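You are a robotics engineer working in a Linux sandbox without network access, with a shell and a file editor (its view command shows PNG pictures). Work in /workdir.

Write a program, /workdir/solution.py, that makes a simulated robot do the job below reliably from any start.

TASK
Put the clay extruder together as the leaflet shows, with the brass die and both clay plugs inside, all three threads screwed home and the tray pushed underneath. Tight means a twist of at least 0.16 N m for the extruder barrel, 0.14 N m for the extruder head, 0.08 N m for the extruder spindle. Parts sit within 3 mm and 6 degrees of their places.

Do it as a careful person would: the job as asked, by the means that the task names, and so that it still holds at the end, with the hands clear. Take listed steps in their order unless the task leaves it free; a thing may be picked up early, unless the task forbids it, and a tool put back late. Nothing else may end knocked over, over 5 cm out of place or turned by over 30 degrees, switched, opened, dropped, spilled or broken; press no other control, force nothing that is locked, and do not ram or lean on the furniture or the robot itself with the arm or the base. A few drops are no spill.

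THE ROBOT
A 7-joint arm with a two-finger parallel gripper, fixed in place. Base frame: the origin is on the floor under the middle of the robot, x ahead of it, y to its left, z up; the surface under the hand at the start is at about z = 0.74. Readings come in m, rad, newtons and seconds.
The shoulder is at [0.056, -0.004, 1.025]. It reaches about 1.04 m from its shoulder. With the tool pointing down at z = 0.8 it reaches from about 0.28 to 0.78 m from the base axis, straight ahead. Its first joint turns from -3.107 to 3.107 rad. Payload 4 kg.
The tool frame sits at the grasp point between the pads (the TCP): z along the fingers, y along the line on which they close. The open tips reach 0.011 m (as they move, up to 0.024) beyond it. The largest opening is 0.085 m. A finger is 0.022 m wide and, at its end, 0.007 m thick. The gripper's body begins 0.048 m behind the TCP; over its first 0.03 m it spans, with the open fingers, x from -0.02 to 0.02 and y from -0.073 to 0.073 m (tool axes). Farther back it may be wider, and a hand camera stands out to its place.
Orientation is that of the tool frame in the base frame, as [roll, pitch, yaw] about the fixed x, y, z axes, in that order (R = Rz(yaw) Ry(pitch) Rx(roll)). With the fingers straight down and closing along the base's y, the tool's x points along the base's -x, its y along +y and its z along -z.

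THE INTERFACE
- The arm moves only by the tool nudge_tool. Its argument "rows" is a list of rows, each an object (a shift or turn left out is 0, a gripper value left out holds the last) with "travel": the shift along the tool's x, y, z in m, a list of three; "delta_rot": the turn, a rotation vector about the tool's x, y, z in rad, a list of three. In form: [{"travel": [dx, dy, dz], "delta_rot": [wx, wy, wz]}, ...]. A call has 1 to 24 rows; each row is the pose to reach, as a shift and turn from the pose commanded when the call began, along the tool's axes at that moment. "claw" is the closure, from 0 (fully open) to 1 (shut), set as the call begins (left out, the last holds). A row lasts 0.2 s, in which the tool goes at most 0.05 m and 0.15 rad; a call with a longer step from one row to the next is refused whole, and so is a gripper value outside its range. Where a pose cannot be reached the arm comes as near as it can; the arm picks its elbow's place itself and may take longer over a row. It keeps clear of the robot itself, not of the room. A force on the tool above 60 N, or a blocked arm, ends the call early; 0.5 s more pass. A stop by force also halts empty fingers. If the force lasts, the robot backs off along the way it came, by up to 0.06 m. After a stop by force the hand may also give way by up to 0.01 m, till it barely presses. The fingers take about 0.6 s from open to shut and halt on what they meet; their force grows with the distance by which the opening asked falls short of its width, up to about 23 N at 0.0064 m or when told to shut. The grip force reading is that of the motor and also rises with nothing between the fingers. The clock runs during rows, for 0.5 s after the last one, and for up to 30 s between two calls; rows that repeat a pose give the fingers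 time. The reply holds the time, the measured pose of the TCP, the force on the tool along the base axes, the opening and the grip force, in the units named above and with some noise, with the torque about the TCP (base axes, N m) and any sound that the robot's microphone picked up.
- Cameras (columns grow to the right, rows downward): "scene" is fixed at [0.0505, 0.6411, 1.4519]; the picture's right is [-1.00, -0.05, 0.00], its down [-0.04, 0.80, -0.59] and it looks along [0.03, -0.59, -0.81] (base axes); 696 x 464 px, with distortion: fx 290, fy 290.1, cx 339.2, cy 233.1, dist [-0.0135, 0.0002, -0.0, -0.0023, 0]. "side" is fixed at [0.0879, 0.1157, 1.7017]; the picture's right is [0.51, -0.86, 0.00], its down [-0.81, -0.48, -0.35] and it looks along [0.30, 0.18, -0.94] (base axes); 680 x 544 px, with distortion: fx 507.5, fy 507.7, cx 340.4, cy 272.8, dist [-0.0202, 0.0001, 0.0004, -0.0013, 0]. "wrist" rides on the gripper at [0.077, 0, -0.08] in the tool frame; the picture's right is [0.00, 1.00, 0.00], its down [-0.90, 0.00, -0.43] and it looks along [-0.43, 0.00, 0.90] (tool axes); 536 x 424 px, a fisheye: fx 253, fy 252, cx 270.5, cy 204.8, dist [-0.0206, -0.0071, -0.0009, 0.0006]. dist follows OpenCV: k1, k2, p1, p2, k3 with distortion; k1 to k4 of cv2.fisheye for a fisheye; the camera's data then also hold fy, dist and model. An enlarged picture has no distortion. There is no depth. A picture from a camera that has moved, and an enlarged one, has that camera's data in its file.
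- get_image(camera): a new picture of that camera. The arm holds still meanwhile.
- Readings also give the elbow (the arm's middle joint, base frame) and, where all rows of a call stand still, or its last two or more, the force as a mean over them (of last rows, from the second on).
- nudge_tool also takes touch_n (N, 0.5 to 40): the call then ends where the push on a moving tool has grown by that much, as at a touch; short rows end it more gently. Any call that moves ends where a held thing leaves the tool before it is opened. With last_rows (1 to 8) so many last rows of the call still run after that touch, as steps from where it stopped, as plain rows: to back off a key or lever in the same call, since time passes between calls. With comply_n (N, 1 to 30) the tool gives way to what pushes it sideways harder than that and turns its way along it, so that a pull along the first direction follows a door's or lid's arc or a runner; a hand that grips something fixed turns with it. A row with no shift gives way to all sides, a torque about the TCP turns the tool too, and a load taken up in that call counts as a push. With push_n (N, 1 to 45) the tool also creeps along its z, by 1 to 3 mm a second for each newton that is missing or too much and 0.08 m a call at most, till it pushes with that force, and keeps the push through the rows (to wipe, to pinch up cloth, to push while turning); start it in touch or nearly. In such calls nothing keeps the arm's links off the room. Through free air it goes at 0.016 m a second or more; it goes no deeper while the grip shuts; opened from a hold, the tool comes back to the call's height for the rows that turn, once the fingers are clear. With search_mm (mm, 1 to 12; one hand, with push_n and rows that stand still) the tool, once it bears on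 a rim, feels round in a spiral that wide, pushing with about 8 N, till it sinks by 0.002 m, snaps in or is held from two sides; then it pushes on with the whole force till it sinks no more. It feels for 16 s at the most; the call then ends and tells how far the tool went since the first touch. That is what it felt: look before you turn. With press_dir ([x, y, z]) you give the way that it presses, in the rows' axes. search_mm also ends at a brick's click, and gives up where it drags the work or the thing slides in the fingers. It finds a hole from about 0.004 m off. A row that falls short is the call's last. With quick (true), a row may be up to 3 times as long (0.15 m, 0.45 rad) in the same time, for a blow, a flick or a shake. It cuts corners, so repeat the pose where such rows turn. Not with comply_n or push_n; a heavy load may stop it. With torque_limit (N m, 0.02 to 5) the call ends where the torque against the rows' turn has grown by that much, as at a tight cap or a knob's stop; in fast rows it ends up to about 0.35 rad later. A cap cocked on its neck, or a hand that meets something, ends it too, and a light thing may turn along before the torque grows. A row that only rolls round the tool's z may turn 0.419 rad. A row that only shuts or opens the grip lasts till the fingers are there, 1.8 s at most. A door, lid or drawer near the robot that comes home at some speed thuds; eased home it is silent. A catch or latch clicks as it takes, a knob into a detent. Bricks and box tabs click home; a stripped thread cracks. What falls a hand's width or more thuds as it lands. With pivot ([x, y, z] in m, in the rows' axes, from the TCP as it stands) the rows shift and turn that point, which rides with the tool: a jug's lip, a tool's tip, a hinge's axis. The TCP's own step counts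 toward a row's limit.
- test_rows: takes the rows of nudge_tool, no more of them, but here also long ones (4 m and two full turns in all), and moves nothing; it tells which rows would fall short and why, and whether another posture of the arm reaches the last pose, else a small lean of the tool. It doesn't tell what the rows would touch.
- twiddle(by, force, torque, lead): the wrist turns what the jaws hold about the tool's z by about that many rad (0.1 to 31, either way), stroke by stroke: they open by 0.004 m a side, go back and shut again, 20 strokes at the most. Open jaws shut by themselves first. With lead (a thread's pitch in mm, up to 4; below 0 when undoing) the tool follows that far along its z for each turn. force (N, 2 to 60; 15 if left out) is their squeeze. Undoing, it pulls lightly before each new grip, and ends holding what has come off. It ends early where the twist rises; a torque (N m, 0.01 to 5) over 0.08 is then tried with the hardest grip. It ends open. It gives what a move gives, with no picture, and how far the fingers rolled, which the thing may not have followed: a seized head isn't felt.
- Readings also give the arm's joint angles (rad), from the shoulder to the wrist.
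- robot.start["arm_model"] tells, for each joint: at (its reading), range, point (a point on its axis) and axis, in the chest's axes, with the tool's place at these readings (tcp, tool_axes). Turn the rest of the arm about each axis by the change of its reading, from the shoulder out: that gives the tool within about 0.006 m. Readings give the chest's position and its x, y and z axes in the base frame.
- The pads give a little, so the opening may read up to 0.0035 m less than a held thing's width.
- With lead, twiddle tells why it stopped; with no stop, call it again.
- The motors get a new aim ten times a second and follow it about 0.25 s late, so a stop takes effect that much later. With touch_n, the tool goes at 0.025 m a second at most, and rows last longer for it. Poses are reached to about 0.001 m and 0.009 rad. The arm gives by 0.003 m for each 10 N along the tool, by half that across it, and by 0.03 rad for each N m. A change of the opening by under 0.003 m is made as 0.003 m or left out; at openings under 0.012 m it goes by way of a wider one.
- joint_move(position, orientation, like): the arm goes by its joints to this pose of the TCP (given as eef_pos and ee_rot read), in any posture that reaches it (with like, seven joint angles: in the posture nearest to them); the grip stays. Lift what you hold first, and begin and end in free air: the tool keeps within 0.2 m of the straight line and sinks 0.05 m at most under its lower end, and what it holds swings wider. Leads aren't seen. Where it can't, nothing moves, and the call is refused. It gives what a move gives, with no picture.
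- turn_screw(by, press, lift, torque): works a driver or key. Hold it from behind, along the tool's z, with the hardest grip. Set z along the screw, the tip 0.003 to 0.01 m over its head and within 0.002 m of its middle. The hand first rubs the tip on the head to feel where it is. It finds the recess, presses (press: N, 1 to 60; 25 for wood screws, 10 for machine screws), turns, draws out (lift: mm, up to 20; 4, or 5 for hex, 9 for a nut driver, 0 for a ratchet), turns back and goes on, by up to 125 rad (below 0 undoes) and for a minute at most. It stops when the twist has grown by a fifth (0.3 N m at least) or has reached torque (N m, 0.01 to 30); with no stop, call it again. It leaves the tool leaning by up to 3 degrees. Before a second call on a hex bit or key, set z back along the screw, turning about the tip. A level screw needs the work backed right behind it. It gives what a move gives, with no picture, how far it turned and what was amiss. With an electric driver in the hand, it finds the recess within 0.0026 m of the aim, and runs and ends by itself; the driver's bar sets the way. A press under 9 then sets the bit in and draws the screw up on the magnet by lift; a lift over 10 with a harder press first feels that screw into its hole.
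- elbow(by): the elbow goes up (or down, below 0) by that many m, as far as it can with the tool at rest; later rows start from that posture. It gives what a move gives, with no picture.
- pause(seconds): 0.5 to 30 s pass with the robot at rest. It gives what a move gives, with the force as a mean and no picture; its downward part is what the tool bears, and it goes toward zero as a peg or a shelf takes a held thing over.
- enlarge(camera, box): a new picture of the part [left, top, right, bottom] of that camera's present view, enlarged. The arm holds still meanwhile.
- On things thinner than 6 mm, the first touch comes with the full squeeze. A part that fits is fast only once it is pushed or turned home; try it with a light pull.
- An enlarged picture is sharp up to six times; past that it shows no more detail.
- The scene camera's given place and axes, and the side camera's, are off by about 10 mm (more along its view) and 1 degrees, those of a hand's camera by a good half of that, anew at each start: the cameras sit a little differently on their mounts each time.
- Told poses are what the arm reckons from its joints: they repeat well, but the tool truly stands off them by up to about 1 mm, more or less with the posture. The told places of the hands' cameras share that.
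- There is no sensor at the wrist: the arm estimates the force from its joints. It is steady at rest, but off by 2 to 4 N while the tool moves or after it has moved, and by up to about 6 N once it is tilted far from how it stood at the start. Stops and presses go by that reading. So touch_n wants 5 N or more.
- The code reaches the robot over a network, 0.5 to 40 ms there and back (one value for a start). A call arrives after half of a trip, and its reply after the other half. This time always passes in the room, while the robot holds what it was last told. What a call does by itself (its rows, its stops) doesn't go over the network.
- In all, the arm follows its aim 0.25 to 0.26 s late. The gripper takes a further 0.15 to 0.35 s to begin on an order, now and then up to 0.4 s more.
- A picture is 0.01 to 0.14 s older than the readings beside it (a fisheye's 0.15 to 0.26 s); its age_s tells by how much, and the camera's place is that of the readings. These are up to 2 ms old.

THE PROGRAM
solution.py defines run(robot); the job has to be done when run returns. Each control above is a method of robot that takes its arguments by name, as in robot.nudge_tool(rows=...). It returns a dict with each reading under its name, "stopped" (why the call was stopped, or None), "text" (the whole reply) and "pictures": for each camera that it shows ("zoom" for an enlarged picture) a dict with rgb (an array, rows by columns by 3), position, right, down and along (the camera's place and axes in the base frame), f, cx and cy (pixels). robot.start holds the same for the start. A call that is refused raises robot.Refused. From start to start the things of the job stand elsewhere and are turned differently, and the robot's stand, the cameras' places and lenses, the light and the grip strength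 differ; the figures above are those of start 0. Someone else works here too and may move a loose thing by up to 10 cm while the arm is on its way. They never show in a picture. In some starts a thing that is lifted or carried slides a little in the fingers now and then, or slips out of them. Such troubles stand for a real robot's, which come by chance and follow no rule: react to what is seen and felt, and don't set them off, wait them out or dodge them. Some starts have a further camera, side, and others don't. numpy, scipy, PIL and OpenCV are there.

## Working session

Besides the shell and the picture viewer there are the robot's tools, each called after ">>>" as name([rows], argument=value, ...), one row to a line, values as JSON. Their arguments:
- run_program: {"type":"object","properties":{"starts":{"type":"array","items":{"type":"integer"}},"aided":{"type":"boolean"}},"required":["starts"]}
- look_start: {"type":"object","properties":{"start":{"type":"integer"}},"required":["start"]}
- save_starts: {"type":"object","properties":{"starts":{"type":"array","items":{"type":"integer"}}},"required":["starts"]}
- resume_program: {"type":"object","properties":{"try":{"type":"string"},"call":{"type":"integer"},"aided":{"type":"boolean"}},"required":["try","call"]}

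Start 0 reads:
time_s: 0.0
eef_pos: [0.4567, 0.0473, 1.0971]
ee_rot: [-3.138, -0.002, 3.141]
ft_force: [0.0, 0.0, 0.0]
moment: [0.0, 0.0, 0.0]
width: 0.0853
gripper_force: 0.0
joint angles: [-0.726, 0.621, -1.552, 1.429, 0.627, 1.677, 2.395]
elbow: [0.232, -0.168, 1.371]
chest position: [-0.0, 0.0001, 1.0248]
chest axes: [[1.0, 0.0, 0.0], [0.0, 1.0, 0.0], [0.0, 0.0, 1.0]]
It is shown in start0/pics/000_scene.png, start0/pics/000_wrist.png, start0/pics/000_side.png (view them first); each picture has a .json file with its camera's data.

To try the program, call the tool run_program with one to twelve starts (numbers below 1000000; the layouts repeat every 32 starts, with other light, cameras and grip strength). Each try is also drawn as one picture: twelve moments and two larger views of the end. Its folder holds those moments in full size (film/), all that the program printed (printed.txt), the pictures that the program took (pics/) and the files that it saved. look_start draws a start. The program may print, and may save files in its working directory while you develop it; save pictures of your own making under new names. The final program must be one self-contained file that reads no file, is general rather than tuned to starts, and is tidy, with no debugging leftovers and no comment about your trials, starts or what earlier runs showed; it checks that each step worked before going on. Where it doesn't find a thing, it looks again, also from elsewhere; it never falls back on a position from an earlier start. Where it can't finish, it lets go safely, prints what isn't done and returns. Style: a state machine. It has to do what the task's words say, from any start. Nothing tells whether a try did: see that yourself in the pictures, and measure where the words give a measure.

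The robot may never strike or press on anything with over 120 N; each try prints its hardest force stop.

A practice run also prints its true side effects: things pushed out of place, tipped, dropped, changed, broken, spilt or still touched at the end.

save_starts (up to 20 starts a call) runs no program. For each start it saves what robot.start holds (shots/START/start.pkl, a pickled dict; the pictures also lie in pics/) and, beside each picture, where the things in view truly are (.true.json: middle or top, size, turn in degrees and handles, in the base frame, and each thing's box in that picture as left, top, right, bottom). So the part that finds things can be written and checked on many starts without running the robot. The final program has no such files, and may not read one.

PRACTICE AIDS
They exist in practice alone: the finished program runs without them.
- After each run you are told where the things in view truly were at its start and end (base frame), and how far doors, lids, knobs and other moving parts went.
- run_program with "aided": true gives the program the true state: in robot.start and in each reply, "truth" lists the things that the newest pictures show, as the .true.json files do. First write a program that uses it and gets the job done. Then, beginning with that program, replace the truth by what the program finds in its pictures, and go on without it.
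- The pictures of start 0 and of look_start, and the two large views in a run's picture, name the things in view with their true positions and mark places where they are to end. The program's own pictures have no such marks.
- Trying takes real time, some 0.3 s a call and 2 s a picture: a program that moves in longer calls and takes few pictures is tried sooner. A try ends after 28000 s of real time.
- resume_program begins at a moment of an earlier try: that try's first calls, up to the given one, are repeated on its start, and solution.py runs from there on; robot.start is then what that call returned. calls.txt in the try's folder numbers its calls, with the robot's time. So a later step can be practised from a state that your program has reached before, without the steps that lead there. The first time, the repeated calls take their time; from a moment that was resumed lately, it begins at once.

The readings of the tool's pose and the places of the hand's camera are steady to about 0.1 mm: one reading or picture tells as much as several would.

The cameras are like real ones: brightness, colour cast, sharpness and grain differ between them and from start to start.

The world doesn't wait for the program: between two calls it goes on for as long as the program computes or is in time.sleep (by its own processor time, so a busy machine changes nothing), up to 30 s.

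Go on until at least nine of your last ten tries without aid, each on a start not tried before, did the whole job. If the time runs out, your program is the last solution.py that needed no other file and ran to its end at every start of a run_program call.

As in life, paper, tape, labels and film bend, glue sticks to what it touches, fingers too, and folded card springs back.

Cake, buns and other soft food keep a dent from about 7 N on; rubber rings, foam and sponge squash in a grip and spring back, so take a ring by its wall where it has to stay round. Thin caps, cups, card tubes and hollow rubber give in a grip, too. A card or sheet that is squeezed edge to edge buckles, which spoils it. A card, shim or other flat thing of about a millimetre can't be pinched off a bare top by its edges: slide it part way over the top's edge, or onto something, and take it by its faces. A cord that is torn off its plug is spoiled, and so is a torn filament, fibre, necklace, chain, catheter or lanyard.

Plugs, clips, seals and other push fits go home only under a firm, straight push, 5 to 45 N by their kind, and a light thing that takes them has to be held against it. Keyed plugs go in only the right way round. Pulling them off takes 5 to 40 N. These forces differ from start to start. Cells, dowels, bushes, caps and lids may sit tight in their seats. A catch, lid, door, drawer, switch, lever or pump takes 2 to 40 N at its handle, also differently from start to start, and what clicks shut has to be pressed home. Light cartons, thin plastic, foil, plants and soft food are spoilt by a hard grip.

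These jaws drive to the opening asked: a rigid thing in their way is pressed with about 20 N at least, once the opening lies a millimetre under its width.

```bash
cd /workdir; ls -laR . | head -50; cat start0/pics/*.json; nproc; free -g; python3 -V; pip list 2>/dev/null
```

```text
.:
total 16
drwxr-xr-x  4 agent agent 4096 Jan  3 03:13 .
drwxr-xr-x 22 root  root  4096 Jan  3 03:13 ..
drwxr-xr-x  2 agent agent 4096 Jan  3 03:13 pics
drwxr-xr-x  3 agent agent 4096 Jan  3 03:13 start0

./pics:
total 8
drwxr-xr-x 2 agent agent 4096 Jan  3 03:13 .
drwxr-xr-x 4 agent agent 4096 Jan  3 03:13 ..

./start0:
total 12
drwxr-xr-x 3 agent agent 4096 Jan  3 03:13 .
drwxr-xr-x 4 agent agent 4096 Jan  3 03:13 ..
drwxr-xr-x 2 agent agent 4096 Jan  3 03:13 pics

./start0/pics:
total 1300
drwxr-xr-x 2 agent agent   4096 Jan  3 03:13 .
drwxr-xr-x 3 agent agent   4096 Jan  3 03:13 ..
-rw-r--r-- 1 agent agent    272 Jan  1  1970 000_scene.json
-rw-r--r-- 1 agent agent 478095 Jan  1  1970 000_scene.png
-rw-r--r-- 1 agent agent    274 Jan  1  1970 000_side.json
-rw-r--r-- 1 agent agent 517299 Jan  1  1970 000_side.png
-rw-r--r-- 1 agent agent    271 Jan  1  1970 000_wrist.json
-rw-r--r-- 1 agent agent 307403 Jan  1  1970 000_wrist.png
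{"position": [0.0505, 0.6411, 1.4519], "right": [-0.9988, -0.049, 0.0], "down": [-0.0394, 0.804, -0.5933], "along": [0.029, -0.5926, -0.805], "f": 290.0, "cx": 339.2, "cy": 233.1, "fy": 290.1, "dist": [-0.0135, 0.0002, -0.0, -0.0023, 0], "model": "radial", "age_s": 0.029}{"position": [0.0879, 0.1157, 1.7017], "right": [0.5092, -0.8607, 0.0], "down": [-0.8062, -0.477, -0.35], "along": [0.3013, 0.1782, -0.9367], "f": 507.5, "cx": 340.4, "cy": 272.8, "fy": 507.7, "dist": [-0.0202, 0.0001, 0.0004, -0.0013, 0], "model": "radial", "age_s": 0.021}{"position": [0.3799, 0.047, 1.1767], "right": [0.0006, 1.0, -0.002], "down": [0.9035, 0.0002, 0.4286], "along": [0.4286, -0.002, -0.9034], "f": 253.0, "cx": 270.5, "cy": 204.8, "fy": 252.0, "dist": [-0.0206, -0.0071, -0.0009, 0.0006], "model": "fisheye", "age_s": 0.216}2
               total        used        free      shared  buff/cache   available
Mem:               3           0           3           0           0           3
Swap:              0           0           0
Python 3.13.15
```

View /workdir/start0/pics/000_scene.png

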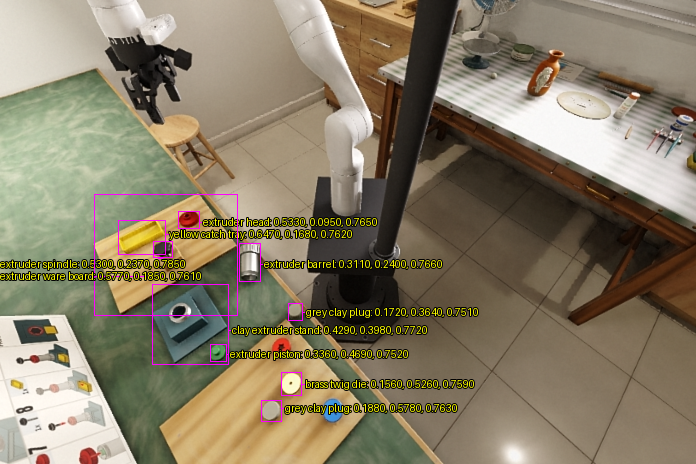

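View /workdir/start0/pics/000_wrist.png

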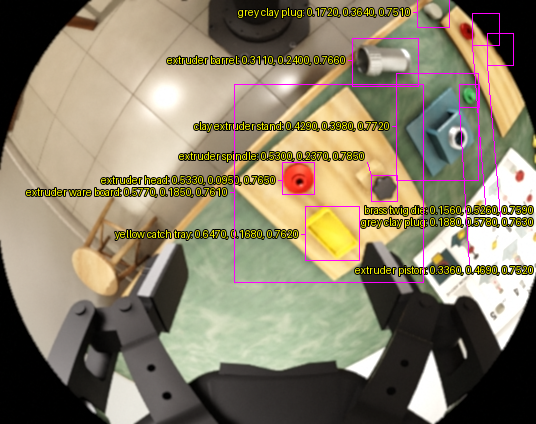

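View /workdir/start0/pics/000_side.png

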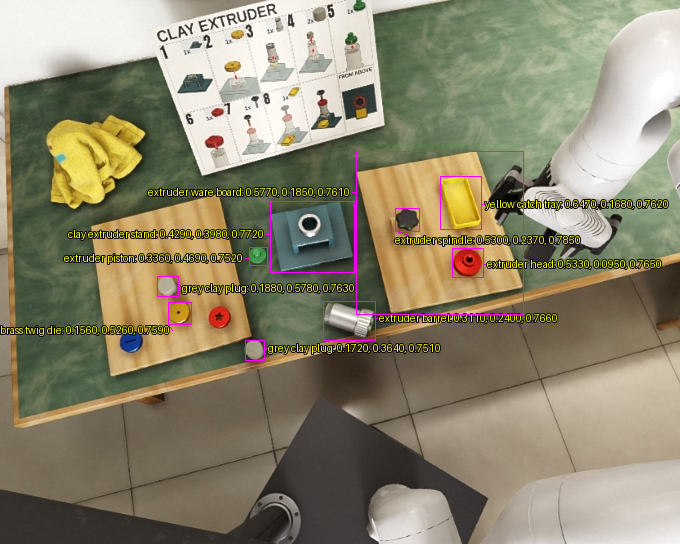

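>>> save_starts(starts=[0,1,2,3,4,5,6,7,8,9,10,11,12,13,14,15])

```text
shots/0: start.pkl, pics/000_scene.true.json, pics/000_wrist.true.json, pics/000_side.true.json
shots/1: start.pkl, pics/000_scene.true.json, pics/000_wrist.true.json, pics/000_side.true.json
shots/2: start.pkl, pics/000_scene.true.json, pics/000_wrist.true.json, pics/000_side.true.json
shots/3: start.pkl, pics/000_scene.true.json, pics/000_wrist.true.json, pics/000_side.true.json
shots/4: start.pkl, pics/000_scene.true.json, pics/000_wrist.true.json, pics/000_side.true.json
shots/5: start.pkl, pics/000_scene.true.json, pics/000_wrist.true.json, pics/000_side.true.json
shots/6: start.pkl, pics/000_scene.true.json, pics/000_wrist.true.json, pics/000_side.true.json
shots/7: start.pkl, pics/000_scene.true.json, pics/000_wrist.true.json, pics/000_side.true.json
shots/8: start.pkl, pics/000_scene.true.json, pics/000_wrist.true.json, pics/000_side.true.json
shots/9: start.pkl, pics/000_scene.true.json, pics/000_wrist.true.json, pics/000_side.true.json
shots/10: start.pkl, pics/000_scene.true.json, pics/000_wrist.true.json, pics/000_side.true.json
shots/11: start.pkl, pics/000_scene.true.json, pics/000_wrist.true.json, pics/000_side.true.json
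shots/12: start.pkl, pics/000_scene.true.json, pics/000_wrist.true.json, pics/000_side.true.json
shots/13: start.pkl, pics/000_scene.true.json, pics/000_wrist.true.json, pics/000_side.true.json
shots/14: start.pkl, pics/000_scene.true.json, pics/000_wrist.true.json, pics/000_side.true.json
shots/15: start.pkl, pics/000_scene.true.json, pics/000_wrist.true.json, pics/000_side.true.json
```

```bash
cd /workdir; cat > solution.py <<'EOF'
import numpy as np, pickle
from PIL import Image
def run(robot):
    s = robot.start
    for k,v in s.items():
        if k!='pictures': print(k, repr(v))
    print([m for m in dir(robot) if not m.startswith('_')])
    for i,b in enumerate([[150,0,400,180],[155,20,270,105],[260,0,385,95],[175,90,290,180],[270,60,390,160],[260,190,370,285],[310,285,390,350],[380,165,500,290],[110,265,270,370]]):
        r = robot.enlarge(camera='side', box=b)
        if i==0:
            for k,v in r.items():
                if k!='pictures': print(k, repr(v))
            print({k:(v if k!='rgb' else v.shape) for k,v in r['pictures']['zoom'].items()})
EOF
```

```text
(no output)
```

>>> run_program(starts=[0], aided=true)

```text
start 0: the program ran to its end; ended at 0 s after 9 calls; force stops 0; side effects: none; picture: runs/002_start0/film.png
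truly, at the start (base frame, m): clay extruder stand middle [0.429, 0.398, 0.772], turned -47.0 degrees; brass twig die middle [0.156, 0.526, 0.759], turned 173.0 degrees; grey clay plug middle [0.172, 0.364, 0.751], turned 15.0 degrees; grey clay plug middle [0.188, 0.578, 0.763], turned 137.0 degrees; extruder piston middle [0.336, 0.469, 0.752], turned 149.0 degrees; yellow catch tray middle [0.647, 0.168, 0.762], turned -48.0 degrees; extruder barrel middle [0.311, 0.24, 0.766], turned 157.0 degrees; extruder head middle [0.533, 0.095, 0.765], turned -53.0 degrees; extruder spindle middle [0.53, 0.237, 0.785], turned -48.0 degrees; extruder ware board middle [0.577, 0.185, 0.761], turned -48.0 degrees
truly, at the end (base frame, m): clay extruder stand middle [0.429, 0.398, 0.772], turned -47.0 degrees; brass twig die middle [0.156, 0.526, 0.759], turned 173.0 degrees; grey clay plug middle [0.172, 0.364, 0.751], turned 15.0 degrees; grey clay plug middle [0.188, 0.578, 0.763], turned 137.0 degrees; extruder piston middle [0.336, 0.469, 0.752], turned 149.0 degrees; yellow catch tray middle [0.647, 0.168, 0.762], turned -48.0 degrees; extruder barrel middle [0.311, 0.24, 0.766], turned 157.0 degrees; extruder head middle [0.533, 0.095, 0.765], turned -53.0 degrees; extruder spindle middle [0.53, 0.237, 0.785], turned -48.0 degrees; extruder ware board middle [0.577, 0.185, 0.761], turned -48.0 degrees
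.53073], [-3.05433, 3.05433], [-2.04204, 2.04204], [-3.05433, 3.05433]], 'point': [[0.06, 0.0, -0.1284], [0.0564, -0.004, 0.0], [0.1438, -0.0902, 0.171], [0.2316, -0.1681, 0.3457], [0.3801, -0.0238, 0.3708], [0.4573, 0.0479, 0.3817], [0.457, 0.0476, 0.2142]], 'axis': [[0.0, 0.0, 1.0], [0.6642, 0.7476, 0.0], [-0.4355, 0.3869, -0.8128], [-0.5946, 0.5543, 0.5824], [-0.7303, -0.6754, -0.1027], [-0.6789, 0.7342, -0.0011], [0.0013, 0.0027, 1.0]], 'slides': [False, False, False, False, False, False, False], 'tcp': [0.4568, 0.0472, 0.0722], 'tool_axes': [[-1.0, 0.0007, 0.0013], [0.0007, 1.0, -0.0027], [-0.0013, -0.0027, -1.0]]}
['Refused', 'start']
stopped None
text '2.70 times; it has an f, cx and cy of its own'
2.70 times; it has an f, cx and cy of its own ''
truth [{'name': 'clay extruder stand', 'centre': [0.429, 0.398, 0.772], 'size': [0.15, 0.13, 0.064], 'yaw': -47.0, 'tilt': 0, 'foot_top_z': [0.74, 0.804]}, {'name': 'brass twig die', 'centre': [0.156, 0.526, 0.759], 'size': [0.041, 0.041, 0.014], 'yaw': 173.0, 'tilt': 0, 'foot_top_z': [0.752, 0.766]}, {'name': 'grey clay plug', 'centre': [0.172, 0.364, 0.751], 'size': [0.034, 0.034, 0.023], 'yaw': 15.0, 'tilt': 0, 'foot_top_z': [0.74, 0.763]}, {'name': 'grey clay plug', 'centre': [0.188, 0.578, 0.763], 'size': [0.034, 0.034, 0.023], 'yaw': 137.0, 'tilt': 0, 'foot_top_z': [0.752, 0.775]}, {'name': 'extruder piston', 'centre': [0.336, 0.469, 0.752], 'size': [0.035, 0.035, 0.024], 'yaw': 149.0, 'tilt': 0, 'foot_top_z': [0.74, 0.764]}, {'name': 'yellow catch tray', 'centre': [0.647, 0.168, 0.762], 'size': [0.056, 0.11, 0.02], 'yaw': -48.0, 'tilt': 0, 'foot_top_z': [0.752, 0.772]}, {'name': 'extruder barrel', 'centre': [0.311, 0.24, 0.766], 'size': [0.055, 0.055, 0.088], 'yaw': 157.0, 'tilt': 95, 'foot_top_z': [0.731, 0.8]}, {'name':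 'extruder head', 'centre': [0.533, 0.095, 0.765], 'size': [0.055, 0.055, 0.026], 'yaw': -53.0, 'tilt': 0, 'foot_top_z': [0.752, 0.778]}, {'name': 'extruder spindle', 'centre': [0.53, 0.237, 0.785], 'size': [0.043, 0.046, 0.067], 'yaw': -48.0, 'tilt': 0, 'foot_top_z': [0.752, 0.819]}, {'name': 'extruder ware board', 'centre': [0.577, 0.185, 0.761], 'size': [0.27, 0.32, 0.042], 'yaw': -48.0, 'tilt': 0, 'foot_top_z': [0.74, 0.782]}]
{'position': array([0.0879, 0.1157, 1.7017]), 'right': array([ 0.5092, -0.8607,  0.    ]), 'down': array([-0.8062, -0.477 , -0.35  ]), 'along': array([ 0.3013,  0.1782, -0.9367]), 'f': 1369.9, 'cx': 517.4, 'cy': 751.8, 'age_s': 0.028, 'rgb': (545, 680, 3)}
```

>>> save_starts(starts=[16,17,18,19,20,21,22,23,24,25,26,27,28,29,30,31])

```text
shots/16: start.pkl, pics/000_scene.true.json, pics/000_wrist.true.json, pics/000_side.true.json
shots/17: start.pkl, pics/000_scene.true.json, pics/000_wrist.true.json, pics/000_side.true.json
shots/18: start.pkl, pics/000_scene.true.json, pics/000_wrist.true.json, pics/000_side.true.json
shots/19: start.pkl, pics/000_scene.true.json, pics/000_wrist.true.json, pics/000_side.true.json
shots/20: start.pkl, pics/000_scene.true.json, pics/000_wrist.true.json, pics/000_side.true.json
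shots/21: start.pkl, pics/000_scene.true.json, pics/000_wrist.true.json, pics/000_side.true.json
shots/22: start.pkl, pics/000_scene.true.json, pics/000_wrist.true.json, pics/000_side.true.json
shots/23: start.pkl, pics/000_scene.true.json, pics/000_wrist.true.json, pics/000_side.true.json
shots/24: start.pkl, pics/000_scene.true.json, pics/000_wrist.true.json, pics/000_side.true.json
shots/25: start.pkl, pics/000_scene.true.json, pics/000_wrist.true.json, pics/000_side.true.json
shots/26: start.pkl, pics/000_scene.true.json, pics/000_wrist.true.json, pics/000_side.true.json
shots/27: start.pkl, pics/000_scene.true.json, pics/000_wrist.true.json, pics/000_side.true.json
shots/28: start.pkl, pics/000_scene.true.json, pics/000_wrist.true.json, pics/000_side.true.json
shots/29: start.pkl, pics/000_scene.true.json, pics/000_wrist.true.json, pics/000_side.true.json
shots/30: start.pkl, pics/000_scene.true.json, pics/000_wrist.true.json, pics/000_side.true.json
shots/31: start.pkl, pics/000_scene.true.json, pics/000_wrist.true.json, pics/000_side.true.json
```

```bash
cd /workdir; cat shots/0/pics/000_side.true.json; echo; ls shots/0 shots/0/pics; python3 -c "
import numpy, scipy, cv2, PIL; print(numpy.__version__, scipy.__version__, cv2.__version__, PIL.__version__)
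import pkgutil; print([m.name for m in pkgutil.iter_modules() if 'site-packages' in str(m.module_finder)])"
```

```text
{"time_s": 0.0, "things": [{"name": "clay extruder stand", "centre": [0.429, 0.398, 0.772], "size": [0.15, 0.13, 0.064], "yaw": -47.0, "tilt": 0, "foot_top_z": [0.74, 0.804], "box": [270, 201, 354, 272]}, {"name": "brass twig die", "centre": [0.156, 0.526, 0.759], "size": [0.041, 0.041, 0.014], "yaw": 173.0, "tilt": 0, "foot_top_z": [0.752, 0.766], "box": [168, 302, 191, 324]}, {"name": "grey clay plug", "centre": [0.172, 0.364, 0.751], "size": [0.034, 0.034, 0.023], "yaw": 15.0, "tilt": 0, "foot_top_z": [0.74, 0.763], "box": [245, 340, 264, 360]}, {"name": "grey clay plug", "centre": [0.188, 0.578, 0.763], "size": [0.034, 0.034, 0.023], "yaw": 137.0, "tilt": 0, "foot_top_z": [0.752, 0.775], "box": [157, 276, 178, 296]}, {"name": "extruder piston", "centre": [0.336, 0.469, 0.752], "size": [0.035, 0.035, 0.024], "yaw": 149.0, "tilt": 0, "foot_top_z": [0.74, 0.764], "box": [249, 247, 267, 265]}, {"name": "yellow catch tray", "centre": [0.647, 0.168, 0.762], "size": [0.056, 0.11, 0.02], "yaw": -48.0, "tilt": 0, "foot_top_z": [0.752, 0.772], "box": [440, 176, 481, 229]}, {"name": "extruder barrel", "centre": [0.311, 0.24, 0.766], "size": [0.055, 0.055, 0.088], "yaw": 157.0, "tilt": 95, "foot_top_z": [0.731, 0.8], "box": [323, 301, 375, 340]}, {"name": "extruder head", "centre": [0.533, 0.095, 0.765], "size": [0.055, 0.055, 0.026], "yaw": -53.0, "tilt": 0, "foot_top_z": [0.752, 0.778], "box": [452, 248, 483, 277]}, {"name": "extruder spindle", "centre": [0.53, 0.237, 0.785], "size": [0.043, 0.046, 0.067], "yaw": -48.0, "tilt": 0, "foot_top_z": [0.752, 0.819], "box": [395, 208, 419, 231]}, {"name": "extruder ware board", "centre": [0.577, 0.185, 0.761], "size":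 [0.27, 0.32, 0.042], "yaw": -48.0, "tilt": 0, "foot_top_z": [0.74, 0.782], "box": [356, 151, 523, 314]}]}
shots/0:
pics
start.pkl

shots/0/pics:
000_scene.json
000_scene.png
000_scene.true.json
000_side.json
000_side.png
000_side.true.json
000_wrist.json
000_wrist.png
000_wrist.true.json
2.3.5 1.16.1 4.12.0 12.3.0
['OpenGL', 'PIL', 'absl', 'etils', 'fsspec', 'glfw', 'importlib_resources', 'mujoco', 'numpy', 'scipy', 'typing_extensions', 'zipp']
```

```bash
cd /workdir; ls -R runs | head -60; cat runs/002_start0/printed.txt | cut -c1-1500
```

```text
runs:
002_start0

runs/002_start0:
calls.txt
film
film.png
pics
printed.txt
solution.py

runs/002_start0/film:
00_0s.png
01_0s.png
02_0s.png
03_0s.png
04_0s.png
05_0s.png
06_0s.png
07_0s.png
08_0s.png
09_0s.png
10_0s.png
11_0s.png

runs/002_start0/pics:
000_scene.json
000_scene.png
000_side.json
000_side.png
000_wrist.json
000_wrist.png
001_zoom.json
001_zoom.png
002_zoom.json
002_zoom.png
003_zoom.json
003_zoom.png
004_zoom.json
004_zoom.png
005_zoom.json
005_zoom.png
006_zoom.json
006_zoom.png
007_zoom.json
007_zoom.png
008_zoom.json
008_zoom.png
009_zoom.json
009_zoom.png
stopped None
text 'time_s: 0.0\neef_pos: [0.4567, 0.0473, 1.0971]\nee_rot: [-3.138, -0.002, 3.141]\nft_force: [0.0, 0.0, 0.0]\nmoment: [0.0, 0.0, 0.0]\nwidth: 0.0853\ngripper_force: 0.0\njoint angles: [-0.726, 0.621, -1.552, 1.429, 0.627, 1.677, 2.395]\nelbow: [0.232, -0.168, 1.371]\nchest position: [-0.0, 0.0001, 1.0248]\nchest axes: [[1.0, 0.0, 0.0], [0.0, 1.0, 0.0], [0.0, 0.0, 1.0]]'
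time_s 0.0
eef_pos [0.4567, 0.0473, 1.0971]
ee_rot [-3.138, -0.002, 3.141]
ft_force [0.0, 0.0, 0.0]
moment [0.0, 0.0, 0.0]
width 0.0853
gripper_force 0.0
joint angles [-0.726, 0.621, -1.552, 1.429, 0.627, 1.677, 2.395]
elbow [0.232, -0.168, 1.371]
chest position [-0.0, 0.0001, 1.0248]
chest axes [[1.0, 0.0, 0.0], [0.0, 1.0, 0.0], [0.0, 0.0, 1.0]]
truth [{'name': 'clay extruder stand', 'centre': [0.429, 0.398, 0.772], 'size': [0.15, 0.13, 0.064], 'yaw': -47.0, 'tilt': 0, 'foot_top_z': [0.74, 0.804]}, {'name': 'brass twig die', 'centre': [0.156, 0.526, 0.759], 'size': [0.041, 0.041, 0.014], 'yaw': 173.0, 'tilt': 0, 'foot_top_z': [0.752, 0.766]}, {'name': 'grey clay plug', 'centre': [0.172, 0.364, 0.751], 'size': [0.034, 0.034, 0.023], 'yaw': 15.0, 'tilt': 0, 'foot_top_z': [0.74, 0.763]}, {'name': 'grey clay plug', 'centre': [0.188, 0.578, 0.763], 'size': [0.034, 0.034, 0.023], 'yaw': 137.0, 'tilt': 0, 'foot_top_z': [0.752, 0.775]}, {'name': 'extruder piston', 'centre': [0.336, 0.469, 0.752], 'size': [0.035, 0.035, 0.024], 'yaw': 149.0, 'tilt': 0, 'foot_top_z': [0.74, 0.764]}, {'name': 'yellow catch tray', 'centre': [0.647, 0.168, 0.762], 'size': [0.056, 0.11, 0.02], 'yaw': -48.0, 'tilt': 0, 'foot_top_z': [0.752, 0.772]}, {'name': 'extruder barrel', 'centre': [0.311, 0.24, 0.766], 'size': [0.055, 0.055, 0.088], 'yaw': 157.0, 'tilt': 95, 'foot_top_z': [0.731, 0.8]}, {'name': 'extruder head', 'centre': [0.533, 0.095, 0.765], 'size': [0.055, 0.055, 0.026], 'yaw': -53.0, 'tilt': 0, 'foot_top_z': [0.752, 0.778]}, {'name': 'extruder spindle', 'centre': [0.53, 0.237, 0.785], 'size': [0.043, 0.046, 0.067], 'yaw': -48.0, 'tilt': 0, 'foot_top_z': [0.752, 0.819]}, {'name': 'extruder ware board', 'centre': [0.577, 0.185, 0.761], 'size': [0.27, 0.32, 0.042], 'yaw': -48.0, 'tilt': 0, 'foot_top_z':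 [0.74, 0.782]}]
arm_model {'at': [-0.72641, 0.62186, -1.55125, 1.43012, 0.62657, 1.67639, 2.39459], 'range': [[-3.05433, 3.05433], [-2.19911, 2.19911], [-3.05433, 3.05433], [0.03491, 2.53073], [-3.05433, 3.05433], [-2.04204, 2.04204], [-3.05433, 3.05433]], 'point': [[0.06, 0.0, -0.1284], [0.0564, -0.004, 0.0], [0.1438, -0.0902, 0.171], [0.2316, -0.1681, 0.3457], [0.3801, -0.0238, 0.3708], [0.4573, 0.0479, 0.3817], [0.457, 0.0476, 0.2142]], 'axis': [[0.0, 0.0, 1.0], [0.6642, 0.7476, 0.0], [-0.4355, 0.3869, -0.8128], [-0.5946, 0.5543, 0.5824], [-0.7303, -0.6754, -0.1027], [-0.6789, 0.7342, -0.0011], [0.0013, 0.0027, 1.0]], 'slides': [False, False, False, False, False, False, False], 'tcp': [0.4568, 0.0472, 0.0722], 'tool_axes': [[-1.0, 0.0007, 0.0013], [0.0007, 1.0, -0.0027], [-0.0013, -0.0027, -1.0]]}
['Refused', 'start']
stopped None
text '2.70 times; it has an f, cx and cy of its own'
2.70 times; it has an f, cx and cy of its own ''
truth [{'name': 'clay extruder stand', 'centre': [0.429, 0.398, 0.772], 'size': [0.15, 0.13, 0.064], 'yaw': -47.0, 'tilt': 0, 'foot_top_z': [0.74, 0.804]}, {'name': 'brass twig die', 'centre': [0.156, 0.526, 0.759], 'size': [0.041, 0.041, 0.014], 'yaw': 173.0, 'tilt': 0, 'foot_top_z': [0.752, 0.766]}, {'name': 'grey clay plug', 'centre': [0.172, 0.364, 0.751], 'size': [0.034, 0.034, 0.023], 'yaw': 15.0, 'tilt': 0, 'foot_top_z': [0.74, 0.763]}, {'name': 'grey clay plug', 'centre': [0.188, 0.578, 0.763], 'size': [0.034, 0.034, 0.023], 'yaw': 137.0, 'tilt': 0, 'foot_top_z': [0.752, 0.775]}, {'name': 'extruder piston', 'centre': [0.336, 0.469, 0.752], 'size': [0.035, 0.035, 0.024], 'yaw': 149.0, 'tilt': 0, 'foot_top_z': [0.74, 0.764]}, {'name': 'yellow catch tray', 'centre': [0.647, 0.168, 0.762], 'size': [0.056, 0.11, 0.02], 'yaw': -48.0, 'tilt':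 0, 'foot_top_z': [0.752, 0.772]}, {'name': 'extruder barrel', 'centre': [0.311, 0.24, 0.766], 'size': [0.055, 0.055, 0.088], 'yaw': 157.0, 'tilt': 95, 'foot_top_z': [0.731, 0.8]}, {'name': 'extruder head', 'centre': [0.533, 0.095, 0.765], 'size': [0.055, 0.055, 0.026], 'yaw': -53.0, 'tilt': 0, 'foot_top_z': [0.752, 0.778]}, {'name': 'extruder spindle', 'centre': [0.53, 0.237, 0.785], 'size': [0.043, 0.046, 0.067], 'yaw': -48.0, 'tilt': 0, 'foot_top_z': [0.752, 0.819]}, {'name': 'extruder ware board', 'centre': [0.577, 0.185, 0.761], 'size': [0.27, 0.32, 0.042], 'yaw': -48.0, 'tilt': 0, 'foot_top_z': [0.74, 0.782]}]
{'position': array([0.0879, 0.1157, 1.7017]), 'right': array([ 0.5092, -0.8607,  0.    ]), 'down': array([-0.8062, -0.477 , -0.35  ]), 'along': array([ 0.3013,  0.1782, -0.9367]), 'f': 1369.9, 'cx': 517.4, 'cy': 751.8, 'age_s': 0.028, 'rgb': (545, 680, 3)}
```

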